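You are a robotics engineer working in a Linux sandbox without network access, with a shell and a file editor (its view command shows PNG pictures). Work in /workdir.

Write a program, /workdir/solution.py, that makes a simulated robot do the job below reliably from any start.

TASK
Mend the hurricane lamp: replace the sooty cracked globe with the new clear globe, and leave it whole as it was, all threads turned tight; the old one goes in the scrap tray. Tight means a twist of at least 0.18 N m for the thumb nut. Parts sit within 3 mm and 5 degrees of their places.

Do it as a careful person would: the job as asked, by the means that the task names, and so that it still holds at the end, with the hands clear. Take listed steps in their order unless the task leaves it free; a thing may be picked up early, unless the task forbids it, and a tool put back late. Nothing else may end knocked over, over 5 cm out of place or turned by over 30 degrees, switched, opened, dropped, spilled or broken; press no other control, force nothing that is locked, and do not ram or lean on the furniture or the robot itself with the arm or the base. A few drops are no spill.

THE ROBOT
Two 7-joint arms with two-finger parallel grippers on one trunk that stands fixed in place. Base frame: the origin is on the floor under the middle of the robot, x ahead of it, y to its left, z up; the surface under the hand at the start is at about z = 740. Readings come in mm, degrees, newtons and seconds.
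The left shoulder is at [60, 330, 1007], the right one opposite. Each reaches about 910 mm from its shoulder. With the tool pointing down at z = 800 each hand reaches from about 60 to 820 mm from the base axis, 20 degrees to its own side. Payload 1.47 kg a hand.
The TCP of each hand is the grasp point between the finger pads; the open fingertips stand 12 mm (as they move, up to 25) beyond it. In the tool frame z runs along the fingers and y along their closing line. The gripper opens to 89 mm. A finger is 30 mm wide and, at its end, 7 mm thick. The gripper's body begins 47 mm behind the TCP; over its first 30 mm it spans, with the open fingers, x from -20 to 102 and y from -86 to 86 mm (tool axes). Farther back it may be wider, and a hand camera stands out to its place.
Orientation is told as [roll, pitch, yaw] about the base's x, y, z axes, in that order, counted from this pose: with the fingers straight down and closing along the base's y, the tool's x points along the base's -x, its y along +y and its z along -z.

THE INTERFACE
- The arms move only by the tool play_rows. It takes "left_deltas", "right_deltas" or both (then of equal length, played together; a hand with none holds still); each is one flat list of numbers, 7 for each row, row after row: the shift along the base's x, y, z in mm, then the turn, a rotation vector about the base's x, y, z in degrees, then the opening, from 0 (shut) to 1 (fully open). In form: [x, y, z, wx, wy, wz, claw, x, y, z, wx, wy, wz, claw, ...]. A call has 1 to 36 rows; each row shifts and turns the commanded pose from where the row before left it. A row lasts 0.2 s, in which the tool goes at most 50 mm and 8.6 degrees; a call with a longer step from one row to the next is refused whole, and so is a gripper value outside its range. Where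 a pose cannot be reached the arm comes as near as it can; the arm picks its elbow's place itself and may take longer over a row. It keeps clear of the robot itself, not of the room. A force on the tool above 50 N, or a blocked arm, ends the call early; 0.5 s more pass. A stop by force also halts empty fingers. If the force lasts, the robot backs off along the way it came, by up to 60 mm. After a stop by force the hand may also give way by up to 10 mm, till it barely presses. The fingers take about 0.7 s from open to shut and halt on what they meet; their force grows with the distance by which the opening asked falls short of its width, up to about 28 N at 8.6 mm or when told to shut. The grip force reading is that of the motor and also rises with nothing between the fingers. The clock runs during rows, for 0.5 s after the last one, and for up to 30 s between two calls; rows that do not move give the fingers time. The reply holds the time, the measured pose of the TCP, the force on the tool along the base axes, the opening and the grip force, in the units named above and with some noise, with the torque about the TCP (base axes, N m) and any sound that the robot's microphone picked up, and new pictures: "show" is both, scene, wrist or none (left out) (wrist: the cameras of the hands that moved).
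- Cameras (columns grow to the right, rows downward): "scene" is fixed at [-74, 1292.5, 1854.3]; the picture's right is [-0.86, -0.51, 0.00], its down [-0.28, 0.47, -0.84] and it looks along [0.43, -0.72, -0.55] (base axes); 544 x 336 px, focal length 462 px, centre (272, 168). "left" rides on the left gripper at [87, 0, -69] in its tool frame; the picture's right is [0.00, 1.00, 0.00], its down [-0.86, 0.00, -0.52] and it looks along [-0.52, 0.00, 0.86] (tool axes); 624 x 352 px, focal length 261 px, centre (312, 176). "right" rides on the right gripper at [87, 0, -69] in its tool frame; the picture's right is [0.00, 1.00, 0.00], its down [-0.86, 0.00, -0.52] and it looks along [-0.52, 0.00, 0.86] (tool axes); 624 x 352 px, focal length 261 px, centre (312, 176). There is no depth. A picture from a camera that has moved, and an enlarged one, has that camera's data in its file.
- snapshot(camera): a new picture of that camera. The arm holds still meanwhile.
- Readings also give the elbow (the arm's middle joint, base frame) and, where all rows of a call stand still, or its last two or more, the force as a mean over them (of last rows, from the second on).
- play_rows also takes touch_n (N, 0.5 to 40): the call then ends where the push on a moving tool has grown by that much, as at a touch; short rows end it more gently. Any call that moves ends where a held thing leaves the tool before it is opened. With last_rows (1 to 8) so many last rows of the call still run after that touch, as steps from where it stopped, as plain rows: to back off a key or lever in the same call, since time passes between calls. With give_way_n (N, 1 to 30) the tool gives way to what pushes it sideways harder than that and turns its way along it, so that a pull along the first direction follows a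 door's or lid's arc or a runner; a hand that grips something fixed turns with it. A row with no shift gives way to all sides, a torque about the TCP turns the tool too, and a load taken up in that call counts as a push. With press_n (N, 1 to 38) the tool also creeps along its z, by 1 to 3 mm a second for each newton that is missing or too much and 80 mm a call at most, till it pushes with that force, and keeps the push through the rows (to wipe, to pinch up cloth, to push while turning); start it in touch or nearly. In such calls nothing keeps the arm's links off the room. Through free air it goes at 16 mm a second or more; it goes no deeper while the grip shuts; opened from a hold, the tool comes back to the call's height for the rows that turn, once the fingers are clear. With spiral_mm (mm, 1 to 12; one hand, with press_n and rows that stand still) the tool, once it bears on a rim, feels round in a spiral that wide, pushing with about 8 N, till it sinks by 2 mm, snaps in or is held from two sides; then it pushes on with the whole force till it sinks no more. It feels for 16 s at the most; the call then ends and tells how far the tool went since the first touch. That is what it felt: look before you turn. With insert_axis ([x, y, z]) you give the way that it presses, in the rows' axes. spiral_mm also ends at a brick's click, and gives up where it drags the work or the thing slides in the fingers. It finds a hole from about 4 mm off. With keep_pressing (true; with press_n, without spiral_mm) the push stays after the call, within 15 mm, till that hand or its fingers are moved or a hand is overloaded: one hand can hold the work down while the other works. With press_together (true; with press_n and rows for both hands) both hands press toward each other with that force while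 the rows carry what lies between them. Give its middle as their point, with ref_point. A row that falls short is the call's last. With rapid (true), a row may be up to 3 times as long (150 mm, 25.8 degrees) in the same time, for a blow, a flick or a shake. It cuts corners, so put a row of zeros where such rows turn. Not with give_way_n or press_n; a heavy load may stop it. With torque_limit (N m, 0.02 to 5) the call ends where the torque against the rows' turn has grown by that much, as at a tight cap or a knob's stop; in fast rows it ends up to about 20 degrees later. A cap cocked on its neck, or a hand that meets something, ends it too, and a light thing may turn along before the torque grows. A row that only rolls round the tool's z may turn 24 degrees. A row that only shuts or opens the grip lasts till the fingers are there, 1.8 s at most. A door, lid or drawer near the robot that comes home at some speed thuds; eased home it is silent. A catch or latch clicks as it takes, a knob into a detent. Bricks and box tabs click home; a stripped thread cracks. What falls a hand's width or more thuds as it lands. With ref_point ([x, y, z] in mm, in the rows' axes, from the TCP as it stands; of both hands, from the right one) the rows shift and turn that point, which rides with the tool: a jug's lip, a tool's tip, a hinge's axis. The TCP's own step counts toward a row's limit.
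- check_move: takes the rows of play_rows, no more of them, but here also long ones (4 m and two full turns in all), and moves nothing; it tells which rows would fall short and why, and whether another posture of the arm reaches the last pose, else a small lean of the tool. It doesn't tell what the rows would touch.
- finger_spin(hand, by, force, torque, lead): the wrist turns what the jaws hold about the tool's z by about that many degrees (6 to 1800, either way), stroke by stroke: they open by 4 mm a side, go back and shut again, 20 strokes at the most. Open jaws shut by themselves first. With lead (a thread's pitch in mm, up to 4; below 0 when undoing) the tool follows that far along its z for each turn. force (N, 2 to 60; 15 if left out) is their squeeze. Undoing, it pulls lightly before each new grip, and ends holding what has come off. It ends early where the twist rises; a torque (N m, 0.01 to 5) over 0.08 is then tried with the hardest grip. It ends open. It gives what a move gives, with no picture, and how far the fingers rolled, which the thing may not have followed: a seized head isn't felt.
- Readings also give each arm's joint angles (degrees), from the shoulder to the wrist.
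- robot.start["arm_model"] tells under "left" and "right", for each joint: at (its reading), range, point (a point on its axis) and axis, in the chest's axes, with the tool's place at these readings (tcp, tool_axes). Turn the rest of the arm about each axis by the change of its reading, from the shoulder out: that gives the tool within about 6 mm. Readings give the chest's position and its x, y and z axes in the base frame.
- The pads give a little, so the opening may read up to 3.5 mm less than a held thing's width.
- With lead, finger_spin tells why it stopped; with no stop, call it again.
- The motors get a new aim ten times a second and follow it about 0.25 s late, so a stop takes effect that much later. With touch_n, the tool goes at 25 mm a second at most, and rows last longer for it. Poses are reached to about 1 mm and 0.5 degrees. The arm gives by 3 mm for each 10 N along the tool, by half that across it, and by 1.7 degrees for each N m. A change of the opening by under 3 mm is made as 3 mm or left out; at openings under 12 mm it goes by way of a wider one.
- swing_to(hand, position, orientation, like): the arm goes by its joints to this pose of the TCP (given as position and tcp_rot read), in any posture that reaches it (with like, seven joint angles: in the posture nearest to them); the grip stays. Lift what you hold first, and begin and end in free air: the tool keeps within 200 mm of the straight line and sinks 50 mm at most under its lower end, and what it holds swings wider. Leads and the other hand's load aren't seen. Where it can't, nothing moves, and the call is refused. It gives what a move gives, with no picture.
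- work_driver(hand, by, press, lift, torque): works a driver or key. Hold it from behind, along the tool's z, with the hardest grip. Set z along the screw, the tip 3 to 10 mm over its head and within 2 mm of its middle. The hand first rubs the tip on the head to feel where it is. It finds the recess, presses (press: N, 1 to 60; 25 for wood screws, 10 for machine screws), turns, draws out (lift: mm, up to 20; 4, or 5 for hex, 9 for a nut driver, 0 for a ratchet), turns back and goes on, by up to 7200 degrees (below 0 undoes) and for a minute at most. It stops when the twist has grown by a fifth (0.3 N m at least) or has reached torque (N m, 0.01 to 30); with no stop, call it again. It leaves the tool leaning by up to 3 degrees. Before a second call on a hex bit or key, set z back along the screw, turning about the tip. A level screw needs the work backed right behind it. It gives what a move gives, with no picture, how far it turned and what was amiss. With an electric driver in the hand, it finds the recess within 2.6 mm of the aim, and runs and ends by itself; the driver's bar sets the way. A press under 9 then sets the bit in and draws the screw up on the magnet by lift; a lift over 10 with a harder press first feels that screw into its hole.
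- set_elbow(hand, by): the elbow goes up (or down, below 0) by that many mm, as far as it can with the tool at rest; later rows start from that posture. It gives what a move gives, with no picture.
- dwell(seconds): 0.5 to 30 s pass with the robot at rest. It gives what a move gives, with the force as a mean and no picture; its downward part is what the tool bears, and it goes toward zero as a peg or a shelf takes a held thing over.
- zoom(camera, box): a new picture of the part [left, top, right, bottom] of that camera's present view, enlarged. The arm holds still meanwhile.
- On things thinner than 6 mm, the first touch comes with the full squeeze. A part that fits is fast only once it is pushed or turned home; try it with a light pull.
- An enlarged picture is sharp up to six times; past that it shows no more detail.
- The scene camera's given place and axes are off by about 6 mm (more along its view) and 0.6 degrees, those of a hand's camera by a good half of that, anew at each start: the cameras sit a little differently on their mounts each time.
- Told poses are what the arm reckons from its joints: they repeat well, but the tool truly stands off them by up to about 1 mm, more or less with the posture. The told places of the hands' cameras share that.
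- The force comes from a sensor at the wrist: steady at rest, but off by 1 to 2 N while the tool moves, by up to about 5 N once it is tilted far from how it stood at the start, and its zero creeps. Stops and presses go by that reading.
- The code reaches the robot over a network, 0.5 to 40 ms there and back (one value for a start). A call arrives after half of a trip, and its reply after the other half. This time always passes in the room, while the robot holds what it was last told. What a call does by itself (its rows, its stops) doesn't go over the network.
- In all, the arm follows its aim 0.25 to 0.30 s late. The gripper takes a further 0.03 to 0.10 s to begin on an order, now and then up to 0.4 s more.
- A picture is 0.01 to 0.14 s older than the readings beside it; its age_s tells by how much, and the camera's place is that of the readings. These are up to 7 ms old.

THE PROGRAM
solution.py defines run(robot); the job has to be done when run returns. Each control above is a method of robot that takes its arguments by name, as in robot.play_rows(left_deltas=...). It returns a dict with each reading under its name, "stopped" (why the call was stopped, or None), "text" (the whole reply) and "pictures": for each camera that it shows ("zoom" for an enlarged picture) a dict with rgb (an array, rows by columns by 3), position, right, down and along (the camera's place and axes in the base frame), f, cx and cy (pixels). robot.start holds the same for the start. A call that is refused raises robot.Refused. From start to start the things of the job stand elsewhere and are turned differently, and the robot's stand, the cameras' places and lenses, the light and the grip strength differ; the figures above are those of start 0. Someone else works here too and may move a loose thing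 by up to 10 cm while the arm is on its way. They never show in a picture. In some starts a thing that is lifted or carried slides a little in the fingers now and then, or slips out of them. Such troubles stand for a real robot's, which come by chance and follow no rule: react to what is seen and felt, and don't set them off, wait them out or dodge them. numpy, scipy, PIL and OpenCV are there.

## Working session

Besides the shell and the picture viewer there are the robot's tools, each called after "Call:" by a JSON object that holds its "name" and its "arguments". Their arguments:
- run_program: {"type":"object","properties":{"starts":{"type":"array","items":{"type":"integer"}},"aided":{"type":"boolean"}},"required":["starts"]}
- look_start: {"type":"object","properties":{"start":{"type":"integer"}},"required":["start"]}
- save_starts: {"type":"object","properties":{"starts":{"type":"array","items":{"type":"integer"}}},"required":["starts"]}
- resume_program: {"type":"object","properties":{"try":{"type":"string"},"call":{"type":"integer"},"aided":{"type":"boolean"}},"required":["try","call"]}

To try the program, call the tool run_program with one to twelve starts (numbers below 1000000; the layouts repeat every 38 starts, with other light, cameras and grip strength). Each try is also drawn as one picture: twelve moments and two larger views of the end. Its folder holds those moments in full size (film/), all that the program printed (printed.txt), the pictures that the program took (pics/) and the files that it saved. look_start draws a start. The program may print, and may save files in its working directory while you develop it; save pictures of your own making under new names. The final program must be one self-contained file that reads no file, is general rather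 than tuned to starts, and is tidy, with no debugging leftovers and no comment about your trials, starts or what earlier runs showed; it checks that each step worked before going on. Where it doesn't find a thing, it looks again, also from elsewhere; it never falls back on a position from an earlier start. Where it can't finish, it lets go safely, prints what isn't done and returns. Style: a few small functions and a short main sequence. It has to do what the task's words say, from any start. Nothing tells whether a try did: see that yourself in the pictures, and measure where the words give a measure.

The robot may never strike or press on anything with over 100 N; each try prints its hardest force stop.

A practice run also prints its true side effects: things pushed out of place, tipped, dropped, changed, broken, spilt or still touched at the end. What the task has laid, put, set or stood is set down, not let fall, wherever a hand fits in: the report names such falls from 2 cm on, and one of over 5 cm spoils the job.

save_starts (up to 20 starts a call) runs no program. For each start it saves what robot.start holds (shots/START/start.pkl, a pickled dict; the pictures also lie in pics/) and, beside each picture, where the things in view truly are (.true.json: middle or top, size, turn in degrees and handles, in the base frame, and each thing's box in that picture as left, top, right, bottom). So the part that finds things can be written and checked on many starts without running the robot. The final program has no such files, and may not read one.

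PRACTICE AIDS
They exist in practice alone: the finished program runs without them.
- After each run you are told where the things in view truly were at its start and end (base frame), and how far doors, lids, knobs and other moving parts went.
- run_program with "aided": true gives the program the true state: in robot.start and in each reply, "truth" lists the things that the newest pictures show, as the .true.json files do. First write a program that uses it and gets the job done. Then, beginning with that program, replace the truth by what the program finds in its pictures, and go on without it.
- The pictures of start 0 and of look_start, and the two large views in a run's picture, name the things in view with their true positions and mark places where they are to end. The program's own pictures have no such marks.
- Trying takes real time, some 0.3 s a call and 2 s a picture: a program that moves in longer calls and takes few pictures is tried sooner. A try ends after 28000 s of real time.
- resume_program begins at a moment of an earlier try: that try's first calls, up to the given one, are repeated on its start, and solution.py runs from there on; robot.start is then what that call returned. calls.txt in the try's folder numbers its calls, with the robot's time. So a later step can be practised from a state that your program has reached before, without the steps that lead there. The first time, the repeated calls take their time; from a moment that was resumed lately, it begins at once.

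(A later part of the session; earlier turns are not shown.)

```bash
cd /workdir; md5sum final.py solution.py; ls runs/070_start1023; cat runs/070_start1023/printed.txt; wc -l runs/070_start1023/calls.txt; ls runs/070_start1023/pics | wc -l
```

```text
31ad25fcce5c5f0b50249718faecc215  final.py
31ad25fcce5c5f0b50249718faecc215  solution.py
calls.txt
film
film.png
pics
printed.txt
solution.py
remove nut: the thumb nut slipped out of the fingers
fit crown: the crown is not where it was
start nut: the thumb nut does not come to rest where it should
start nut: the thumb nut slipped out of the fingers
start nut: the left hand fell short
start nut: the thumb nut is out of reach
start nut: the thumb nut is out of reach
start nut: the thumb nut is not in sight
start nut: the thumb nut is out of reach
start nut: the thumb nut is out of reach
start nut: the thumb nut is not in sight
start nut: the thumb nut is out of reach
start nut: the thumb nut is out of reach
start nut: the thumb nut is not in sight
Not done: start nut, tighten nut, tighten nut, finish
778 runs/070_start1023/calls.txt
262
```

```bash
cd /workdir; cat p3.py
```

```text
# ---------------------------------------------------------------- the things

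Form = namedtuple("Form", "shape bulk width hold ahead", defaults=(0, 0, 0))


class Thing:
    """Something on the table, with the forms in which it may be found.

    A form gives its shape, its bulk as upright cylinders (offset, bearing, radius, bottom, top), the width across which
    the fingers take it, and how far over and ahead of its foot the TCP then is. `undone` counts a nut's turns off its seat,
    `tilt` is 90 for one on edge and 180 for one upside down, and `misses` are places where a close look did not find it.
    """

    def __init__(self, name, *forms, fitted=False):
        self.name, self.forms = name, forms
        self.foot, self.yaw, self.tilt, self.undone, self.misses = None, 0.0, 0, 0.0, []
        self.fitted, self.lost, self.stiff = fitted, False, fitted
        self.take_form(forms[0])

    def take_form(self, form):
        self.shape, self.bulk, self.width, self.hold, self.ahead = form

    def columns(self):
        return [(*(self.foot + offset * unit(self.yaw + turn))[:2], radius, self.foot[2] + bottom, self.foot[2] + top)
                for offset, turn, radius, bottom, top in self.bulk]

    def underside(self):
        return np.array([at((x, y), bottom) + radius * unit(angle)
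                         for x, y, radius, bottom, _ in self.columns() for angle in np.arange(0, 360, 800 / radius)])


LAMP_BULK = [(0, 0, 64, 0, 22), (0, 0, 52, 22, 32), (0, 0, 36, 32, 66), (0, 0, 16, 66, 105),
             (68, 0, 7, 30, 182), (68, 180, 7, 30, 182)]
TRAY_BULK = [(0, 0, 75, 0, 25)] + [(60, turn, 33, 0, 25) for turn in (45, 135, 225, 315)]
CROWN_BULK = [(0, 0, 34, 0, 30), (0, 0, 23, 30, 49), (0, 0, 14, 49, 72)] + [(arm, 0, 13, 8, 13) for arm in (-68, -46, 46, 68)]
GLOBE_BULK = [(0, 0, 28, 0, 110), (0, 0, 39, 22, 80)]
FALLEN_BULK = [(-25, 0, 34, 0, 77), (0, 0, 39, 0, 77), (45, 0, 30, 0, 58)]
NUT_BULK = [(0, 0, 13, 0, 14)]
BY_NECK, BY_BELLY = (FALLEN_BULK, 54, 29, 57), (FALLEN_BULK, 77, 46, 0)

LOOKOUTS = [((430, 330, 1200), 15), ((520, 300, 1200), 40), ((500, 0, 1200), 40), ((420, 20, 1200), 15)]
PARKING = {"left": np.array([360.0, 500.0, 1100.0]), "right": np.array([360.0, -480.0, 1100.0])}
WORKTOP, WORKTOP_SIZE = np.array([560.0, 170.0, TABLE]), 520
HIGH = TABLE + 275
GLOBE_LIFT = 70
TIPPING = (70, -25)
NECK_HEIGHT = 104
TAPS = [(0, 0), (0.9, 0), (0.9, 180), (0.9, 90), (0.9, 270), (1.8, 0), (1.8, 180), (1.5, 50), (1.5, 230), (1.5, 130), (1.5, 310)]


class Bench:
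    """The two hands, and what is known of the things before them."""

    def __init__(self, robot):
        self.left, self.right = Hand(robot, "left"), Hand(robot, "right")
        self.lamp = Thing("lamp", Form(TANK, LAMP_BULK, 15))
        self.tray = Thing("scrap tray", Form(TRAY, TRAY_BULK))
        self.crown = Thing("crown", Form(CROWN, CROWN_BULK, 44, 49), fitted=True)
        self.old = Thing("old globe", Form(OLD_GLOBE, GLOBE_BULK, 54, 110), Form(OLD_FALLEN, *BY_BELLY), fitted=True)
        self.new = Thing("new globe", Form(NEW_GLOBE, GLOBE_BULK, 54, 110), Form(NEW_FALLEN, *BY_BELLY))
        self.nuts = [Thing("thumb nut", Form(BRASS_BIT, NUT_BULK, 26, 27), fitted=True) for _ in range(2)]
        self.parts = [self.crown, self.old, self.new, *self.nuts]
        self.views, self.first_views = [], []
        self.bad_spots, self.failed_holds, self.way_back, self.surveys = [], [], [], 0

    def post(self, nut):
        """The foot of the post that this nut belongs on."""
        return self.lamp.foot + POST_RADIUS * unit(self.lamp.yaw + 180 * self.nuts.index(nut))

    def seat(self, part):
        if part in self.nuts:
            return at(self.post(part), NUT_SEAT + PITCH * np.clip(part.undone, 0, THREAD_TURNS))
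        return at(self.lamp.foot, CROWN_SEAT if part is self.crown else GLOBE_SEAT)

    def place_lamp(self, centre, yaw):
        self.lamp.foot, self.lamp.yaw = at(centre, TABLE), self.lamp.yaw + wrap(yaw - self.lamp.yaw, 180)
        for part in self.parts:
            if part.fitted:
                part.foot, part.yaw = self.seat(part), self.lamp.yaw

    def post_shape(self):
        return NUTS if all(nut.fitted for nut in self.nuts) else POSTS

    def columns(self, *but):
        """All that is in the way: the things that are not in hand, and the right arm while it is at the lamp."""
        but = [*but, self.left.load, self.right.load]
        things = [thing for thing in (self.lamp, self.tray, *self.parts) if thing.foot is not None and thing not in but]
        things += [self.right] if self.way_back else []
        return np.reshape([column for thing in things for column in thing.columns()], (-1, 5))


# ---------------------------------------------------------------- getting about

def travel(bench, hand, point, stance):
    """Go across at the lowest height that clears everything: an empty hand above all things, glass close over the table.

    A tool that leans well to the side at either end goes across upright, so that the wrist does not wind up.
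    """
    columns, here, there = bench.columns(), (hand.aim, hand.stance), (hand.within_reach(point, stance), stance)
    sideways = any(abs(s[1]) > 20 and abs(s[0] - hand.outward(p)) > 55 for p, s in (here, there))
    upright = [(p, s * [1, 0, 1]) for p, s in (here, there) if sideways and abs(stance[0] - hand.stance[0]) > 20]
    ends = [hand.clearance(*pose, columns) - 2 for pose in (here, there)]
    lowest = point[2] if hand.load or apart(point, hand.aim) < 25 else max(point[2], HIGH)
    if hand.load in (bench.old, bench.new):
        lowest = min(lowest, hand.aim[2])
    for margin, height in product((8, 2), np.arange(lowest, lowest + 300, 10)):
        poses = [here, *((hand.within_reach(at(p, height), s), s) for p, s in (here, *upright, there)), there]
        margins = [min(margin, ends[0]), margin + 1, *[margin + 1] * len(upright), min(margin, ends[1])]
        if all(hand.way_clearance(a, b, columns) > least for a, b, least in zip(poses, poses[1:], margins)):
            break
    else:
        raise Setback("there is no free way")
    for goal, pose in poses[1:]:
        if goal is there[0] and goal[2] + 15 < min(hand.aim[2], HIGH):
            hand.creep(goal, touch=15)
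        elif np.linalg.norm(goal - hand.aim) + abs(pose - hand.stance).sum() > 1:
            hand.move(goal, pose, step=18 if hand.load else 35)


def park(bench, hand):
    point = PARKING[hand.side]
    if np.linalg.norm(hand.aim - point) > 5 or hand.stance is None:
        if hand.stance is not None and hand.stance[2] == 0:
            try:
                travel(bench, hand, point, hand.facing(point))
            except FellShort:
                upright = hand.facing(hand.aim)
                hand.swing(hand.within_reach(at(hand.aim, point[2]), upright), upright)
        hand.swing(point, hand.facing(point))


def grip_point(part, foot, stance):
    """Where the TCP takes a part that stands at `foot`."""
    axes = axes_of(stance)
    if part.bulk is GLOBE_BULK:
        return foot + part.hold * UP - 6 * axes[:, 2]
    tip, lean = tip_length(part.width), np.radians(stance[1])
    touch = axes @ [-np.clip(stance[1] / 2, -10, 10), 0, tip - 4] - part.ahead * unit(part.yaw)
    return at(foot - touch, foot[2] + part.hold - tip + tip * np.cos(lean) + 15 * abs(np.sin(lean)))


def best_stance(bench, hand, part, foot, lean, swivels=range(-150, 151, 10), others=()):
    """The stance with this lean that handles the part at `foot` with most room, or None if none will do."""
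    columns, rated = np.vstack([bench.columns(part), *others]), []
    for swivel in swivels:
        stance = hand.facing(foot, swivel, lean)
        point = grip_point(part, foot, stance)
        lifted = point + (GLOBE_LIFT * UP + 20 * unit(hand.outward(foot)) if part.bulk is GLOBE_BULK else 15 * UP)
        back = point - 55 * axes_of(stance)[:, 2]
        if hand.reaches(point, stance) and hand.reaches(lifted, stance) and hand.at_ease(point, stance):
            above = np.linspace(point, hand.within_reach(at(point, HIGH), stance), 9)
            room = min(hand.clearance(p, stance, columns, part.width + 18) for p in (*above, back))
            if room > 4 + abs(lean) / 5:
                rated.append((min(room, 25) - abs(swivel) / 15, stance))
    return max(rated, key=lambda pair: pair[0])[1] if rated else None


def plan_carry(bench, hands, part, target):
    """The hand that needs the least lean to carry the part to the target, the left for choice, and its stances at both ends."""
    choices = sorted(product(range(-12, 61, 4), hands), key=lambda pair: abs(pair[0] - 1) + 14 * (pair[1] is bench.right))
    for lean, hand in [*choices, *product((-18, -24, -30), hands)]:
        stances = [best_stance(bench, hand, part, foot, lean) for foot in (part.foot, target)]
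        if all(stance is not None for stance in stances):
            return hand, *stances
    raise Setback(f"the {part.name} is out of reach")


def bare_table(views):
    """Places on the table, and how far round each of them it is bare."""
    points = grid(WORKTOP, WORKTOP_SIZE, 2)
    bare = np.max([view.sample("bare", points) * view.sample("seen", points) for view in views], 0)
    patches = ndimage.label(ndimage.gaussian_filter(bare, 1) > 0.4)[0]
    table = patches == np.bincount(patches[patches > 0], minlength=2).argmax()
    return points[::10, ::10], 2 * ndimage.distance_transform_edt(table)[::10, ::10]


def free_spot(bench, hand, part, lean):
    """A bare place near the lamp and handy for the left hand, and the stance in which this hand sets the part down there.

    Whatever else the survey shows on the table is taken to be tall, unless that leaves no place.
    """
    (points, free), columns = bare_table(bench.views), bench.columns(part)
    known = np.min([apart(points, (x, y)) - radius - 15 for x, y, radius, *_ in [*columns, *bench.bad_spots]], 0)
    clutter = points[(free == 0) & (ndimage.maximum_filter(free, 3) > 0) & (known > 15)]
    room = np.minimum(free, known) - part.bulk[0][2]
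    span, way = apart(points, SHOULDER["left"]), apart(points, bench.lamp.foot)
    fit = (room > 25) & (span > (450 if part.tilt else 350)) & (span < 660) & (way > 150)
    spots = points[fit][np.argsort((way - 2 * np.minimum(room, 70) + 0.2 * span)[fit])]
    uses = [(hand, lean), (bench.left, 0), (bench.left, TIPPING[0])][:3 if part.tilt == 180 else 2]
    for height, spot in product((125, 40), spots):
        others = [(x, y, 5, TABLE, TABLE + height) for x, y, _ in clutter[apart(clutter, spot) < 380]]
        if all(best_stance(bench, user, part, spot, needed, others=others) is not None for user, needed in uses):
            stance = best_stance(bench, hand, part, spot, lean, others=others)
            if hand.clearance(grip_point(part, spot, stance), stance, np.vstack([columns, *others]), 60) > 20:
                return spot, stance
    raise Setback(f"there is no free place for the {part.name}")


# ---------------------------------------------------------------- finding things

def survey(bench):
    """Look over the whole table from several places, and find the lamp."""
    hand, views = bench.left, []
    park(bench, bench.right)
    if hand.stance is not None:
        park(bench, hand)
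    hand.swing(LOOKOUTS[0][0], (0, LOOKOUTS[0][1], 0))
    hand.open(FULL_GAP)
    aside = 110 * np.sin(2.2 * bench.surveys)
    for (x, y, z), lean in LOOKOUTS:
        hand.move(np.array([x, y + aside, z]), (0, lean, 0))
        views.append(hand.look())
    bench.views, bench.surveys = views, bench.surveys + 1
    centre, _, score = TANK.find(views, WORKTOP, WORKTOP_SIZE)
    centre, yaw, post_score = bench.post_shape().find(views, centre, 15)
    if score < 0.35 or post_score < 0.2:
        raise Setback("the lamp is not in sight")
    bench.place_lamp(centre, yaw)


def side_on(bench):
    """The left hand's swivel for closing along the line of the posts; a crown in it then hangs the way round that it sat."""
    hand, lamp = bench.left, bench.lamp
    swivel = wrap(lamp.yaw - hand.outward(lamp.foot) - (hand.load_yaw if hand.load is bench.crown else 90))
    return swivel if hand.load is bench.crown and abs(swivel) < 150 else wrap(swivel, 180)


def calibrate(bench):
    """Work out how the left camera really sits on its mount, from the two nuts seen from several sides."""
    hand, centre, sightings = bench.left, bench.lamp.foot, []
    near = min((bench.post(nut) for nut in bench.nuts), key=lambda post: apart(post, SHOULDER["left"]))
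    hand.open(40)
    for point, height, swivel in [(centre, 330, side_on(bench)), (centre, 275, side_on(bench)), (near, 275, 125),
                                  (near, 240, 125), (near, 240, 0), (near, 240, -125), (near, 275, -125)]:
        travel(bench, hand, at(point, TABLE + height), hand.facing(point, swivel))
        view = hand.look()
        for side, nut in zip((1, -1), bench.nuts):
            foot, _, score = NUT.find([view], bench.seat(nut), 20)
            if score > 0.8:
                with suppress(Setback):
                    top, _ = fit_circle(view, "gold", foot + NUT_HEIGHT * UP, 12.6)
                    sightings.append((view, side, view.pixel(top), 0.0015 * np.linalg.norm(top - view.origin)))
        if not sightings:
            raise Setback("the lamp is not where it was")

    def misfit(guess):
        errors = [guess[:3] / 4, guess[3:6] / 0.35]
        for view, side, pixel, spread in sightings:
            view.remount(guess[:6])
            seen = view.on_level(pixel, NUT_SEAT + NUT_HEIGHT) - side * POST_RADIUS * unit(guess[8])
            errors.append((seen[:2] - guess[6:8]) / spread)
        return np.concatenate(errors)

    fit = least_squares(misfit, [*hand.mount, *centre[:2], bench.lamp.yaw], loss="soft_l1")
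    if len(sightings) < 8 or np.sqrt(np.mean(fit.fun ** 2)) > 3:
        raise Setback("the nuts do not stand where the lamp was seen")
    hand.mount = fit.x[:6]
    for view in bench.views:
        view.remount(hand.mount)
    bench.place_lamp(fit.x[6:8], fit.x[8])


def search(bench, thing, views):
    """Find a loose thing anywhere on the table in these views, most readily near where it was.

    What looked like a loose nut or a fallen globe in the first survey is something else.
    """
    places, free = bare_table(bench.first_views)
    found, low, high = [], places[free > 20].min(0) - 35, places[free > 20].max(0) + 35
    for form, z in product(thing.forms, (TABLE, TRAY_FLOOR) if thing in bench.parts else (TABLE,)):
        points, score, yaw = form.shape.scores(views, at(WORKTOP, z), WORKTOP_SIZE)
        score *= np.all((low < points) & (points < high), -1)
        if form.bulk in (NUT_BULK, FALLEN_BULK):
            score -= ndimage.maximum_filter(form.shape.scores(bench.first_views, at(WORKTOP, z), WORKTOP_SIZE)[1], 9)
        if thing in bench.nuts:
            other = next(nut for nut in bench.nuts if nut is not thing)
            score *= (apart(points, bench.lamp.foot) > 70) & (other.lost | (apart(points, other.foot) > 20))
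< truncated lines 279-617 >
... UP, stance)
    set_down(bench, hand, spot, stance)
    park(bench, hand)


def edge_stance(bench, nut):
    """The stance that takes a nut that is on edge with its collar away from the camera, if any."""
    hand, view = bench.left, look_down(bench, nut.foot, 220)
    foot, nut.yaw, score = NUT_ON_EDGE.find([hand.zoom(view, nut.foot + 12 * UP, 40)], nut.foot, 12)
    if score > 0.4:
        nut.foot = foot
        return best_stance(bench, hand, nut, foot, 0, [np.clip(wrap(nut.yaw - hand.outward(foot)), -160, 160)])


def lay_nut_flat(bench, nut):
    """See that a loose nut lies collar down and free, and give the stance that takes it."""
    hand = bench.left
    for _ in range(8):
        stance = best_stance(bench, hand, nut, nut.foot, 0)
        if stance is not None:
            pinpoint(bench, hand, nut, stance)
            if nut.tilt == 0:
                return stance
            stance = edge_stance(bench, nut) if nut.tilt == 90 else None
        if stance is not None:
            tip_nut(bench, nut, stance, 60)
            continue
        fetch(bench, nut)
        stance = best_stance(bench, hand, nut, nut.foot, TIPPING[0])
        if nut.tilt == 180 and stance is not None:
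            tip_nut(bench, nut, stance, TIPPING[1])
    raise Setback("a thumb nut will not lie flat")


def start_nut(bench, nut):
    """Set a nut on its stud and give it its first turns."""
    hand = bench.left
    remove_nut(bench, nut)
    pick(bench, hand, nut, lay_nut_flat(bench, nut), 15)
    seat = bench.seat(nut)
    travel(bench, hand, seat + (nut.hold + 28) * UP, hand.facing(seat, 150))
    top = hand.pos + hand.axes @ hand.load_foot + NUT_HEIGHT * UP
    view = hand.zoom(hand.look(), [top, at(seat, STUD_TIP)], 18)
    tip = fit_circle(view, "light", stud_tip(view, seat), 2.0)[0]
    hole, radius = fit_circle(view, "light", NUT_HOLE.find([view], top, 5)[0], 3.85, edge=-1)
    if radius < 3.72:
        raise Setback("a thumb nut has slid in the fingers")
    tap_home(hand, at(tip - (hole - hand.pos), seat[2] + nut.hold), STUD_TIP - seat[2])
    hand.load, nut.fitted, nut.foot = None, True, at(tip, seat[2])
    hand.move(hand.aim, press_n=3, rest=1)
    turn_nut(hand, nut, -300, torque_limit=0.15)
    regrip(bench, nut, 150)
    turn_nut(hand, nut, -300, torque_limit=0.15)
    if not holds_fast(hand):
        nut.foot, nut.fitted, nut.undone = hand.pos - nut.hold * UP, False, THREAD_TURNS
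        hand.take(nut)
        raise Setback("a thumb nut has not caught its thread")
    leave_nut(hand)


def run_down(bench, nut):
    """Turn a nut down its thread until it meets the crown."""
    for _ in range(10):
        if not turn_nut(bench.left, nut, -300, turn=24 if nut.undone > 1.5 else 8, torque_limit=0.1) and nut.undone < 1.5:
            return
        regrip(bench, nut, 150)
    raise Setback("a thumb nut does not run down")


def nip_up(hand):
    """Turn a seated nut on in short steps, well past the twist that counts as tight, and tell the highest twist felt."""
    twists = []
    for _ in range(35):
        hand.roll(-4, rest=1)
        twist = hand.twist - hand.idle_twist
        if twists or (twist > TIGHT and hand.gap < NUT_FLATS + 0.7):
            twists.append(twist)
        if len(twists) == 5:
            break
    return max(twists, default=0)


def tighten_nut(bench, nut):
    measure_lamp(bench)
    with lamp_held(bench, [nut]):
        close_on_nut(bench, nut, 150)
        run_down(bench, nut)
        regrip(bench, nut, 70)
        if nip_up(bench.left) < 1.2 * TIGHT:
            raise Setback("a thumb nut does not come tight")
        leave_nut(bench.left)


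# ---------------------------------------------------------------- crown and globes

def crown_stance(bench):
    """An upright stance that takes the crown with its arms along the closing line, so that the camera sees both holes."""
    hand, crown, lamp = bench.left, bench.crown, bench.lamp
    as_taken_off = hand.outward(lamp.foot) + side_on(bench) + crown.yaw - lamp.yaw
    swivels = wrap(as_taken_off + np.array([0, 180]) - hand.outward(crown.foot))
    stances = (best_stance(bench, hand, crown, crown.foot, 0, [swivel]) for swivel in swivels[abs(swivels) <= 160])
    return next((stance for stance in stances if stance is not None), None)


def sight_crown(hand):
    """Measure by its two holes how the crown really sits in the fingers."""
    crown, arms = hand.load, unit(hand.stance[0] + hand.load_yaw)
    holes = hand.pos + hand.axes @ hand.load_foot + 13 * UP + POST_RADIUS * np.array([arms, -arms])
    view = hand.zoom(hand.look(), holes, 20)
    holes = np.array([fit_circle(view, "blue light", CROWN_HOLE.find([view], hole, 26)[0], 3.7, edge=-1)[0] for hole in holes])
    holes = view.origin + (holes - view.origin) * 2 * POST_RADIUS / apart(*holes)
    crown.foot, crown.yaw = holes.mean(0) - 13 * UP, bearing(holes[0] - holes[1])
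    _, aside, below = (crown.foot - hand.pos) @ hand.axes
    if abs(aside) > 3 or not -3 < below - crown.hold < SLIDE + 5:
        raise Setback("the crown hangs badly in the fingers")
    hand.take(crown)


def remove_crown(bench):
    hand, crown = bench.left, bench.crown
    if crown.fitted:
        measure_lamp(bench)
        hand.open(crown.width + 18)
        travel(bench, hand, at(crown.foot, HIGH), hand.stance)
        pick(bench, hand, crown, hand.stance, 26 + SLIDE)
        put_aside(bench, hand)


def fit_crown(bench):
    hand, crown, lamp = bench.left, bench.crown, bench.lamp
    remove_crown(bench)
    if crown_stance(bench) is None:
        fetch(bench, crown)
    pinpoint(bench, hand, crown, plan_carry(bench, [hand], crown, crown.foot)[1])
    stance = crown_stance(bench)
    if stance is None:
        raise Setback("the crown is hemmed in")
    pick(bench, hand, crown, stance, 15)
    measure_lamp(bench)
    sight_crown(hand)
    stance = hand.stance + [wrap(lamp.yaw - crown.yaw, 180), 0, 0]
    point = hand.carrying_to(bench.seat(crown), stance)
    hand.move(point + 26 * UP, stance, step=10)
    tap_home(hand, point, STUD_TIP - CROWN_SEAT - 8)
    crown.fitted = True
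    let_go(hand, CROWN_SEAT)
    measure_lamp(bench)


def fallen_grip(bench, globe):
    """A hand and stance that take a fallen globe: by its neck where there is room for that, or else by its belly, if at all."""
    grips = [*product([BY_NECK], (-10, 0), [0]), *product([BY_BELLY], (0, 12, -12, 24, 36, 48), (0, 180))]
    for (grip, lean, turn), hand in product(grips, (bench.left, bench.right)):
        globe.take_form(Form(globe.shape, *grip))
        swivel = np.clip(wrap(globe.yaw + turn - hand.outward(globe.foot)), -160, 160)
        stance = best_stance(bench, hand, globe, globe.foot, lean, [swivel])
        if stance is not None:
            return hand, stance
    return None, None


def plan_push(bench, globe):
    """The hand, starting point, stance and stroke with which shut fingertips push a fallen globe lengthwise into the open."""
    columns, tips = bench.columns(globe), Thing("fingertips", Form(None, [], -18, 52))
    leans, ends = (0, -10, 10, -20, 20, -30, 30, 45), ((0, 88), (180, 108))
    for lean, hand, (turn, behind) in product(leans, (bench.left, bench.right), ends):
        way = unit(globe.yaw + turn)
        start, passed = globe.foot - behind * way, [columns - [*span * way, 0, 0] for span in (40, 80)]
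        end = globe.foot + 60 * way
        if (apart(columns, end) - columns[:, 2]).min() > 45 and apart(end, SHOULDER[hand.side]) < 780:
            stance = best_stance(bench, hand, tips, start, lean, others=passed)
            if stance is not None:
                return hand, grip_point(tips, start, stance), stance, 85 * way
    raise Setback(f"the {globe.name} lies where no hand can get at it")


def push_clear(bench, globe):
    hand, point, stance, stroke = plan_push(bench, globe)
    park(bench, bench.left if hand is bench.right else bench.right)
    hand.open(0)
    travel(bench, hand, point, stance)
    hand.move(hand.within_reach(point + stroke, stance), step=3, touch_n=8)
    globe.foot = globe.foot + 0.7 * at(hand.pos - point, 0)
    hand.move(hand.aim - stroke / 8 + 10 * UP, step=5)
    park(bench, bench.right)


def stand_up(bench, globe):
    """If a globe has fallen over, take it by its neck and stand it up with a level hand; lay it in the open first if need be."""
    for _ in range(6):
        if globe.bulk is FALLEN_BULK:
            search(bench, globe, [look_down(bench, globe.foot, 330)])
        if globe.bulk is GLOBE_BULK:
            return
        hand, stance = fallen_grip(bench, globe)
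        if hand is None:
            push_clear(bench, globe)
            continue
        if hand is bench.right:
            park(bench, bench.left)
        hand.open(globe.width + 18)
        travel(bench, hand, grip_point(globe, globe.foot, stance) - 32 * axes_of(stance)[:, 2], stance)
        pick(bench, hand, globe, stance, 15)
        if globe.ahead:
            globe.take_form(globe.forms[0])
            spot, stance = free_spot(bench, hand, globe, 90)
            hand.load_foot = -NECK_HEIGHT * UP @ axes_of(stance)
            set_down(bench, hand, spot, stance)
        else:
            put_aside(bench, hand)
        park(bench, hand)
    raise Setback(f"the {globe.name} will not stand")


def sight_tray(bench, hand, stance):
    """Make sure of the tray from beside it, where the globe in the hand does not hide it."""
    tray, columns = bench.tray, bench.columns()
    points = [hand.within_reach(hand.carrying_to(at(tray.foot + span * unit(stance[0] + turn), TABLE + 135), stance), stance)
              for span, turn in product((130, 95), (90, -90))]
    travel(bench, hand, min(points, key=lambda p: apart(p, hand.aim) - 30 * min(hand.clearance(p, stance, columns), 12)), stance)
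    foot, yaw, score = TRAY.find([hand.look()], tray.foot, 130)
    if score < (0.25 if apart(foot, tray.foot) < 20 else 0.5):
        raise Setback("the scrap tray is not where it was")
    tray.foot, tray.yaw = foot, yaw


def scrap_old_globe(bench):
    old, tray = bench.old, bench.tray
    if old.bulk is FALLEN_BULK and old.foot[2] == TRAY_FLOOR:
        return
    stand_up(bench, old)
    hand, start, end = plan_or_fetch(bench, [bench.left, bench.right], old, at(tray.foot, TRAY_FLOOR))
    from_lamp = old.fitted
    if hand is bench.right:
        if from_lamp:
            pinpoint(bench, bench.left, old, plan_carry(bench, [bench.left], old, old.foot)[1])
        park(bench, bench.left)
    pinpoint(bench, hand, old, start)
    pick(bench, hand, old, start, GLOBE_LIFT if from_lamp else 15)
    if from_lamp:
        hand.move(gate(bench, hand, start, tray.foot), step=15)
    sight_tray(bench, hand, end)
    set_down(bench, hand, at(tray.foot, TRAY_FLOOR), end, 23)
    if OLD_GLOBE.find([hand.look()], old.foot, 15)[2] < 0.25:
        raise Setback("the old globe does not stand in the tray")
    park(bench, bench.right)


def fit_new_globe(bench):
    hand, new, lamp = bench.left, bench.new, bench.lamp
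    if not new.fitted:
        stand_up(bench, new)
        measure_lamp(bench)
        _, start, end = plan_or_fetch(bench, [hand], new, bench.seat(new))
        pinpoint(bench, hand, new, start)
        pick(bench, hand, new, start, 12)
        travel(bench, hand, gate(bench, hand, end, new.foot), end)
        hand.move(hand.carrying_to(bench.seat(new) + GLOBE_LIFT * UP, end), step=15)
        if GALLERY.find([hand.look()], lamp.foot, 6)[2] < 0.3:
            raise Setback("the lamp is not where it was")
        seat_globe(bench, hand)
    for _ in range(3):
        view = measure_lamp(bench)
        foot = RIM.find([view], bench.seat(new), 8)[0]
        rim, _ = fit_circle(view, "light", foot + GLOBE_HEIGHT * UP, 25.7, edge=0)
        if apart(rim, lamp.foot) < 1.5:
            return
        new.foot = at(rim, GLOBE_SEAT)
        stance = plan_carry(bench, [hand], new, new.foot)[1]
        travel(bench, hand, at(lamp.foot, HIGH), stance)
        pick(bench, hand, new, stance, 5)
        seat_globe(bench, hand)
    raise Setback("the new globe does not stand in the middle of the lamp")


def seat_globe(bench, hand):
    point = hand.carrying_to(bench.seat(bench.new), hand.stance)
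    hand.settle(at(point, min(hand.aim[2], point[2] + SLIDE + 12)))
    if hand.lower(at(hand.aim, point[2])) > SLIDE + 5:
        raise Setback("the new globe does not go down into its seat")
    bench.new.fitted = True
    let_go(hand, GLOBE_SEAT)


# ---------------------------------------------------------------- the job

def get_bearings(bench):
    calibrate(bench)
    take_stock(bench)


def finish(bench):
    measure_lamp(bench)
    park(bench, bench.left)


def stand_clear(bench):
    """Put down whatever is held and take both hands up."""
    for hand in (bench.left, bench.right):
        if hand.load:
            hand.sag = min(hand.sag + SLIDE, 4 * SLIDE)
            with suppress(Setback):
                hand.move(hand.within_reach(hand.aim + 25 * UP, hand.stance), step=8)
        if hand.load:
            put_aside(bench, hand)
        elif hand.stance is not None and hand.stance[2] == 0:
            hand.open(max(40, hand.gap + 10))
            with suppress(FellShort):
                hand.move(hand.within_reach(at(hand.aim, max(hand.aim[2], HIGH)), hand.stance), step=15)
    free_lamp(bench)


def persist(bench, step, *arguments):
    """Do a step; after a setback look over the table afresh and try again."""
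    for attempt in range(9):
        try:
            if attempt or not bench.views:
                stand_clear(bench)
                survey(bench)
                if step is not get_bearings:
                    take_stock(bench)
            step(bench, *arguments)
            return True
        except Setback as setback:
            print(f"{step.__name__.replace('_', ' ')}: {setback}")
    return False


def give_up(bench):
    """Put down what is held, at worst where it hangs, and open the hands."""
    if not persist(bench, stand_clear):
        for hand in (bench.left, bench.right):
            with suppress(Setback):
                if hand.load:
                    hand.move(at(hand.aim, TABLE), step=3, touch_n=3)
            with suppress(Setback):
                hand.load = None
                hand.open(hand.gap + 15)
                hand.move(hand.aim - 55 * hand.axes[:, 2], step=15)


def run(robot):
    bench = Bench(robot)
    steps = [(get_bearings,), *((remove_nut, nut) for nut in bench.nuts), (remove_crown,),
             (scrap_old_globe,), (fit_new_globe,), (fit_crown,), *((start_nut, nut) for nut in bench.nuts),
             *((tighten_nut, nut) for nut in bench.nuts), (finish,)]
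    while steps and persist(bench, *steps[0]):
        steps.pop(0)
    if steps:
        give_up(bench)
        print("Not done:", ", ".join(step[0].__name__.replace("_", " ") for step in steps))
    else:
        print("The lamp is mended.")
```

```bash
cd /workdir; sed -n 275,620p p3.py
```

```text
            score -= ndimage.maximum_filter(form.shape.scores(bench.first_views, at(WORKTOP, z), WORKTOP_SIZE)[1], 9)
        if thing in bench.nuts:
            other = next(nut for nut in bench.nuts if nut is not thing)
            score *= (apart(points, bench.lamp.foot) > 70) & (other.lost | (apart(points, other.foot) > 20))
        if thing.foot is not None and not thing.lost:
            score *= 1 - 0.5 * ramp(apart(points, thing.foot), 120, 200)
        for place in thing.misses:
            score *= 1 - 0.4 * (apart(points, place) < 20)
        best = np.unravel_index(score.argmax(), score.shape)
        found.append((score[best], points[best], float(yaw[best]), form))
    score, foot, yaw, form = max(found, key=lambda entry: entry[0])
    if score < 0.25:
        raise Setback(f"the {thing.name} is not in sight")
    in_tray = thing is not bench.tray and apart(foot, bench.tray.foot) < 65
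    thing.foot = at(foot, TRAY_FLOOR if in_tray else TABLE)
    thing.yaw += wrap(yaw - thing.yaw, 180 if thing is bench.crown else 360)
    thing.take_form(form)
    thing.fitted = thing.lost = False


def still_on_lamp(bench, part):
    seat = bench.seat(part)
    if part in bench.nuts:
        return NUT.find(bench.views, seat, 6)[2] > 0.5
    if part is bench.crown:
        return plan(bench.views, "blue", grid(seat + 47 * UP, 12, 3)).mean() > 0.75
    return RIM.find(bench.views, seat, 8)[2] > 0.45


def take_stock(bench):
    """Find everything that is not on the lamp."""
    bench.first_views = bench.first_views or bench.views
    search(bench, bench.tray, bench.views)
    for part in sorted(bench.parts, key=lambda p: p.lost):
        if part.lost and still_on_lamp(bench, part):
            part.foot, part.fitted, part.lost = bench.seat(part), True, False
        elif not part.fitted:
            search(bench, part, bench.views)


def look_down(bench, point, height):
    """Look with the left camera from straight above the point, or as nearly so as the arm reaches."""
    hand = bench.left
    stances = [hand.facing(point, swivel, 16) for swivel in (0, 50, 100, 150)]
    poses = [(point + height * UP - axes_of(stance) @ CAMERA, stance) for stance in stances]
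    travel(bench, hand, *max(poses, key=lambda pose: hand.reaches(*pose)))
    return hand.look()


def measure_lamp(bench):
    """Look at both post tops from close by, and from other places if a loose nut lies behind one of them."""
    hand = bench.left
    for back in (0, 35, 70):
        centre = bench.lamp.foot
        stance = hand.facing(centre, side_on(bench))
        travel(bench, hand, at(centre - back * unit(stance[0]), HIGH), stance)
        view = hand.zoom(hand.look(), [at(bench.post(nut), STUD_TIP) for nut in bench.nuts], 35)
        for nut in bench.nuts:
            if not nut.fitted:
                view.hide(np.array([nut.foot + 19 * unit(angle) + z * UP for angle in range(0, 360, 45) for z in (0, 20)]))
        centre, yaw, score = bench.post_shape().find([view], centre, 12)
        if score > 0.7:
            bench.place_lamp(centre, yaw)
            with suppress(Setback):
                tops = [nut_top(view, nut.foot) if nut.fitted else stud_tip(view, bench.post(nut)) for nut in bench.nuts]
                if abs(apart(*tops) - 2 * POST_RADIUS) < 2:
                    bench.place_lamp(np.mean(tops, 0), bearing(tops[0] - tops[1]))
                    return view
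    raise Setback("the lamp is not where it was")


def nut_top(view, guess):
    foot, _, score = NUT.find([view], guess, 18)
    if score < 0.5:
        raise Setback("a thumb nut is not where it was")
    return fit_circle(view, "gold", foot + NUT_HEIGHT * UP, 12.6)[0]


def sight_nut(hand, view, nut, foot):
    """The true foot of a nut seen near `foot`. Its top face tells which way up it lies: the collar casts a shadow."""
    nut.tilt = 90
    if nut.fitted or NUT.find([view], foot, 8)[2] > 0.8:
        view = hand.zoom(view, foot + NUT_HEIGHT * UP, 30)
        foot = nut_top(view, foot)
        face = view.sample("light", foot + np.array([[r * unit(a) for a in range(0, 360, 4)] for r in (5, 6, 7)]))
        nut.tilt = 0 if nut.fitted or np.percentile(face, 5) > 0.5 * np.median(face) else 180
    return foot


def pinpoint(bench, hand, part, stance):
    """Bring the open hand close over a part and measure where and how it stands; look again if it is not where it was."""
    hand.open(part.width + 18)
    rise = 35 if part in bench.nuts else 70 if part is bench.crown else 50
    for tolerance in (6, 2.5, 2.5, 2.5, 2.5, 2.5):
        travel(bench, hand, grip_point(part, part.foot, stance) - rise * axes_of(stance)[:, 2], stance)
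        view = hand.look()
        foot, yaw, score = part.shape.find([view], part.foot, 12 if part.fitted else 30)
        if score < 0.3:
            break
        if part in bench.nuts:
            foot = sight_nut(hand, view, part, foot)
        elif part is bench.crown:
            part.yaw += wrap(yaw - part.yaw, 180)
        elif part is bench.new and hand is bench.left:
            rim = foot + GLOBE_HEIGHT * UP
            foot = fit_circle(hand.zoom(view, rim, 35), "light", rim, 25.7, edge=0)[0]
        elif hand is bench.right and apart(foot, part.foot) < 12:
            return
        shift, part.foot = apart(foot, part.foot), at(foot, part.foot[2])
        if shift < tolerance:
            return
    part.misses.append(part.foot)
    raise Setback(f"the {part.name} is not where it was")


# ---------------------------------------------------------------- handling

def pick(bench, hand, part, stance, lift):
    hand.open(part.width + 18)
    point = grip_point(part, part.foot, stance)
    hand.move(hand.within_reach(point - 32 * axes_of(stance)[:, 2], stance), stance, step=15)
    hand.creep(point)
    hand.grasp(part)
    hand.take(part)
    part.fitted = False
    hand.move(hand.aim + lift * UP, step=8)


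def set_down(bench, hand, foot, stance, rim=0):
    """Stand the load at `foot`, inside a rim of that height, let go and draw back."""
    part, point = hand.load, hand.carrying_to(foot, stance)
    travel(bench, hand, point + (rim + hand.sag + 8) * UP, stance)
    if hand.lower(point) > hand.sag + 5:
        raise Setback(f"the {part.name} does not come to rest where it should")
    let_go(hand, foot[2])


def let_go(hand, level):
    part = hand.load
    hand.release()
    part.foot[2] = level
    hand.move(hand.within_reach(hand.aim - 55 * hand.axes[:, 2], hand.stance), step=15)


def put_aside(bench, hand):
    spot, stance = free_spot(bench, hand, hand.load, hand.stance[1])
    bench.bad_spots.append((*spot[:2], 0))
    set_down(bench, hand, spot, stance)
    bench.bad_spots.pop()


def fetch(bench, part):
    """Bring a loose part to a place with room all round."""
    hand, stance, _ = plan_carry(bench, [bench.left, bench.right], part, part.foot)
    if hand is bench.right:
        park(bench, bench.left)
    pinpoint(bench, hand, part, stance)
    pick(bench, hand, part, stance, 15)
    put_aside(bench, hand)
    park(bench, bench.right)


def plan_or_fetch(bench, hands, part, target):
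    with suppress(Setback):
        return plan_carry(bench, hands, part, target)
    if not part.fitted:
        fetch(bench, part)
    return plan_carry(bench, hands, part, target)


def tap_home(hand, point, snag):
    """Lower the load over a stud, whose tip is `snag` above the point; where it lands on the tip, try a little aside."""
    for offset, angle in TAPS:
        aim = point + offset * unit(hand.stance[0] + angle)
        hand.move(at(hand.aim, point[2] + snag + 4), step=5)
        hand.settle(aim + (snag + 4) * UP)
        if hand.lower(at(hand.aim, point[2]), tries=2) < 3:
            return
    raise Setback(f"the {hand.load.name} does not go down over the stud")


def gate(bench, hand, stance, toward):
    """The point beside the lamp, between its posts, through which a globe goes in or out."""
    columns = bench.columns()
    points = [hand.carrying_to(at(bench.lamp.foot + span * unit(bench.lamp.yaw + turn), GLOBE_SEAT + GLOBE_LIFT), stance)
              for span, turn in product((118, 95, 70), (90, -90))]
    points = [point for point in points if hand.reaches(point, stance)] or points
    best = min(points, key=lambda p: apart(p, toward) - 30 * min(hand.clearance(p, stance, columns), 12))
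    return hand.within_reach(best, stance)


def post_grips(bench, nuts):
    """Ways (firmness, point, stance) for the right hand to hold a post while these nuts are turned.

    Another post than theirs holds the lamp best; their own holds it better at its bend than higher up, where it is round.
    """
    hand = bench.right
    for owner in bench.nuts:
        post = bench.post(owner)
        for height, swivel, lean in product((85, 110, 135), (-60, -50, -40, -30, -20, 20, 30, 40, 50, 60), range(45, 86, 10)):
            stance = np.array([hand.outward(post) + swivel, lean, 180])
            yield 0 if owner in nuts else 2, at(post, TABLE + height) - 10 * axes_of(stance)[:, 2], stance
        swivel = wrap(bearing(bench.lamp.foot - post) - hand.outward(post))
        if len(nuts) == 1 and abs(swivel) < 70:
            stance = np.array([hand.outward(post) + swivel, 48, 180])
            yield 1, at(post + 16 * unit(stance[0]), TABLE + 42.5) - tip_length(14) * axes_of(stance)[:, 2], stance


@contextmanager
def lamp_held(bench, nuts):
    """Hold a post in the right hand, so that the lamp stands still while these nuts are turned."""
    hand, columns, rated = bench.right, bench.columns(), []
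    left_hand = [(*bench.post(nut)[:2], radius, NUT_SEAT + bottom, 1500)
                 for nut in nuts for radius, bottom in ((42, 0), (110, 70))]
    crowd = np.vstack([columns, left_hand, (0, 0, 2000, 0, TABLE - 5)])
    for firmness, point, stance in post_grips(bench, nuts):
        back = point - 70 * axes_of(stance)[:, 2]
        way = [at(back, HIGH + 35), back, point]
        if all(hand.reaches(p, stance) for p in way) and hand.clearance(point, stance, crowd, 32) > 2:
            room = min(hand.way_clearance((way[0], stance), (back, stance), columns, 32),
                       hand.way_clearance((back, stance), (point, stance), crowd, 32))
            ease = min(STRETCHED - hand.stretch(point, stance), 30) / 15 - abs(stance[0] - hand.outward(point)) / 40
            failures = sum(np.linalg.norm(way[0] - start) < 30 for start in bench.failed_holds)
            if room > 2.5:
                rated.append((10 * firmness + min(room, 7) + ease - 6 * failures, way, stance))
    park(bench, bench.left)
    hand.open(32)
    for _, way, stance in sorted(rated, key=lambda entry: -entry[0]):
        side = 1 if stance[0] > hand.outward(way[2]) else -1
        with suppress(Setback):
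            hand.swing(way[0], stance, wrist=(110 * side, 30, 60 * side))
            break
    else:
        raise Setback("the right hand cannot get at the lamp")
    bench.failed_holds.append(way[0])
    bench.way_back = way[:1]
    hand.move(way[1], step=20)
    bench.way_back = way[:2]
    hand.creep(way[2])
    hand.grasp(bench.lamp)
    yield
    bench.failed_holds.pop()
    free_lamp(bench)


def free_lamp(bench):
    hand = bench.right
    if bench.way_back:
        park(bench, bench.left)
        hand.open(32)
    while bench.way_back:
        hand.move(bench.way_back.pop(), step=15)
    park(bench, hand)


# ---------------------------------------------------------------- the nuts

def close_on_nut(bench, nut, swivel):
    """Put the open left fingers round a nut on the lamp."""
    hand = bench.left
    pinpoint(bench, hand, nut, hand.facing(nut.foot))
    hand.swivel_to(swivel)
    hand.settle(nut.foot + (nut.hold + 16) * UP)
    hand.creep(at(hand.aim, nut.foot[2] + nut.hold))
    hand.grasp(nut)


def regrip(bench, nut, swivel):
    hand = bench.left
    nut.foot[2] = bench.seat(nut)[2]
    hand.open(36)
    hand.swivel_to(swivel)
    hand.settle(nut.foot + nut.hold * UP)
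    hand.grasp(nut)


def turn_nut(hand, nut, angle, **options):
    """One stroke that follows the thread; False if the twist ended it."""
    before = hand.stance[0]
    free = hand.roll(angle, PITCH * angle / 360 - 0.3 * (abs(angle) > 90), **options)
    nut.undone += (hand.stance[0] - before) / 360
    return free


def leave_nut(hand):
    hand.open(40)
    hand.move(hand.within_reach(hand.aim + 45 * UP, hand.stance), step=15)


def holds_fast(hand):
    """Pull lightly at what is in the fingers; go back if it does not give."""
    start = hand.aim
    hand.move(at(start, hand.pos[2] + 3), step=1.5, rest=3)
    fast = hand.force[2] - hand.idle_force[2] < -1.5
    if fast:
        hand.move(start, step=1.5)
    return fast


def loosen_nuts(bench):
    """Break the nuts that are stiff loose, while the right hand holds the lamp."""
    hand, nuts = bench.left, [nut for nut in bench.nuts if nut.stiff]
    if nuts:
        measure_lamp(bench)
        with lamp_held(bench, nuts):
            for nut in nuts:
                close_on_nut(bench, nut, -60)
                turn_nut(hand, nut, 120, turn=10)
                nut.stiff = False
                leave_nut(hand)


def remove_nut(bench, nut):
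    hand = bench.left
    if not nut.fitted:
        return
    loosen_nuts(bench)
    close_on_nut(bench, nut, -160)
    strokes = 0
    while nut.undone < THREAD_TURNS or holds_fast(hand):
        if strokes:
            regrip(bench, nut, -160)
        if strokes == 14 or not turn_nut(hand, nut, 320, torque_limit=0.13):
            nut.stiff = True
            raise Setback("a thumb nut binds")
        strokes += 1
    nut.foot, nut.fitted, nut.undone = hand.pos - (nut.hold + 0.5) * UP, False, THREAD_TURNS
    hand.take(nut)
    hand.move(hand.within_reach(hand.aim + 14 * UP, hand.stance), step=4)
    put_aside(bench, hand)


def tip_nut(bench, nut, stance, lean):
    """Take a loose nut in this stance and set it down with another lean, so that it comes to lie a quarter turn on."""
    hand = bench.left
    travel(bench, hand, grip_point(nut, nut.foot, stance) + 40 * UP, stance)
    pick(bench, hand, nut, stance, 30)
    spot, swivel = nut.foot, stance[0] - hand.outward(nut.foot)
    stance = best_stance(bench, hand, nut, spot, lean, [swivel]) if stance[1] else None
    if stance is None:
        spot, stance = free_spot(bench, hand, nut, lean)
    hand.load_foot = (spot - grip_point(nut, spot, stance)) @ axes_of(stance)
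    travel(bench, hand, hand.carrying_to(spot, stance) + 35 * UP, stance)
    set_down(bench, hand, spot, stance)
    park(bench, hand)
```

```bash
cd /workdir; cut -c1-170 runs/070_start1023/calls.txt | sed -n '1,5p'; echo ...; cut -c1-150 runs/070_start1023/calls.txt | sed -n '330,520p'
```

```text
1 3.6 s swing_to
2 7.6 s swing_to
3 8.3 s play_rows
4 9.1 s play_rows
5 9.1 s snapshot
...
330 562.3 s play_rows
331 563.0 s play_rows
332 564.0 s play_rows
333 564.0 s snapshot
334 565.1 s play_rows
335 569.5 s play_rows
336 571.5 s play_rows
337 573.2 s play_rows
338 574.2 s play_rows
339 577.2 s play_rows
340 579.5 s play_rows
341 579.6 s snapshot
342 579.6 s zoom
343 579.8 s snapshot
344 579.9 s zoom
345 581.5 s play_rows
346 582.4 s play_rows
347 583.2 s play_rows
348 587.6 s play_rows
349 588.5 s play_rows
350 589.9 s play_rows
351 590.7 s play_rows
352 591.5 s play_rows
353 591.5 s snapshot
354 591.5 s zoom
355 592.7 s play_rows
356 595.7 s play_rows
357 603.5 s play_rows
358 605.5 s play_rows
359 605.5 s snapshot
360 606.3 s play_rows
361 607.1 s play_rows
362 607.1 s snapshot
363 609.1 s play_rows
364 610.3 s play_rows
365 616.8 s play_rows
366 616.9 s snapshot
367 616.9 s zoom
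368 618.9 s play_rows
369 624.5 s play_rows
370 632.3 s play_rows
371 634.0 s play_rows
372 634.8 s play_rows
373 635.6 s play_rows
374 637.6 s play_rows
375 638.5 s play_rows
376 639.9 s play_rows
377 645.4 s play_rows
378 653.2 s play_rows
379 655.0 s play_rows
380 657.5 s play_rows
381 659.3 s play_rows
382 660.1 s play_rows
383 662.0 s play_rows
384 663.1 s play_rows
385 664.4 s play_rows
386 665.7 s play_rows
387 671.2 s play_rows
388 672.9 s play_rows
389 674.1 s play_rows
390 675.3 s play_rows
391 676.3 s play_rows
392 677.6 s play_rows
393 678.6 s play_rows
394 679.4 s play_rows
395 681.6 s play_rows
396 684.1 s play_rows
397 687.4 s play_rows
398 688.7 s swing_to
399 690.9 s swing_to
400 692.9 s play_rows
401 693.8 s play_rows
402 693.9 s snapshot
403 695.2 s play_rows
404 695.3 s snapshot
405 698.1 s play_rows
406 698.1 s snapshot
407 699.6 s play_rows
408 699.7 s snapshot
409 714.3 s play_rows
410 716.1 s play_rows
411 720.3 s play_rows
412 728.0 s play_rows
413 730.0 s play_rows
414 730.0 s snapshot
415 730.9 s play_rows
416 731.6 s play_rows
417 731.6 s snapshot
418 733.7 s play_rows
419 734.8 s play_rows
420 741.4 s play_rows
421 741.4 s snapshot
422 741.5 s zoom
423 743.5 s play_rows
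424 749.3 s play_rows
425 757.1 s play_rows
426 758.9 s play_rows
427 759.6 s play_rows
428 760.4 s play_rows
429 762.4 s play_rows
430 763.9 s play_rows
431 765.3 s play_rows
432 769.5 s play_rows
433 777.2 s play_rows
434 779.8 s play_rows
435 782.2 s play_rows
436 783.4 s play_rows
437 786.9 s play_rows
438 787.9 s play_rows
439 788.7 s play_rows
440 789.9 s play_rows
441 792.4 s play_rows
442 798.6 s play_rows
443 800.0 s swing_to
444 802.1 s swing_to
445 804.1 s play_rows
446 805.3 s play_rows
447 805.3 s snapshot
448 806.7 s play_rows
449 806.7 s snapshot
450 809.5 s play_rows
451 809.5 s snapshot
452 811.2 s play_rows
453 811.2 s snapshot
454 826.0 s play_rows
455 827.8 s play_rows
456 830.5 s play_rows
457 838.3 s play_rows
458 840.3 s play_rows
459 840.3 s snapshot
460 840.4 s zoom
461 841.2 s play_rows
462 841.2 s snapshot
463 841.2 s zoom
464 842.1 s play_rows
465 842.1 s snapshot
466 842.2 s zoom
467 843.0 s play_rows
468 843.8 s play_rows
469 845.7 s play_rows
470 846.7 s play_rows
471 847.7 s play_rows
472 880.1 s play_rows
473 887.9 s play_rows
474 890.6 s play_rows
475 897.0 s play_rows
476 898.4 s play_rows
477 929.2 s play_rows
478 931.1 s play_rows
479 937.8 s play_rows
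480 938.7 s play_rows
481 940.1 s play_rows
482 941.1 s play_rows
483 941.9 s play_rows
484 944.3 s play_rows
485 946.6 s play_rows
486 947.7 s swing_to
487 949.2 s swing_to
488 950.4 s play_rows
489 951.7 s play_rows
490 951.8 s snapshot
491 953.1 s play_rows
492 953.2 s snapshot
493 956.0 s play_rows
494 956.0 s snapshot
495 957.4 s play_rows
496 957.4 s snapshot
497 972.3 s play_rows
498 974.2 s play_rows
499 979.2 s play_rows
500 987.0 s play_rows
501 989.0 s play_rows
502 989.0 s snapshot
503 989.0 s zoom
504 989.8 s play_rows
505 990.6 s play_rows
506 990.6 s snapshot
507 990.7 s zoom
508 991.5 s play_rows
509 991.6 s snapshot
510 991.6 s zoom
511 992.4 s play_rows
512 993.2 s play_rows
513 995.2 s play_rows
514 996.4 s play_rows
515 997.3 s play_rows
516 1030.1 s play_rows
517 1037.5 s play_rows
518 1045.3 s play_rows
519 1046.5 s play_rows
520 1050.6 s play_rows
```

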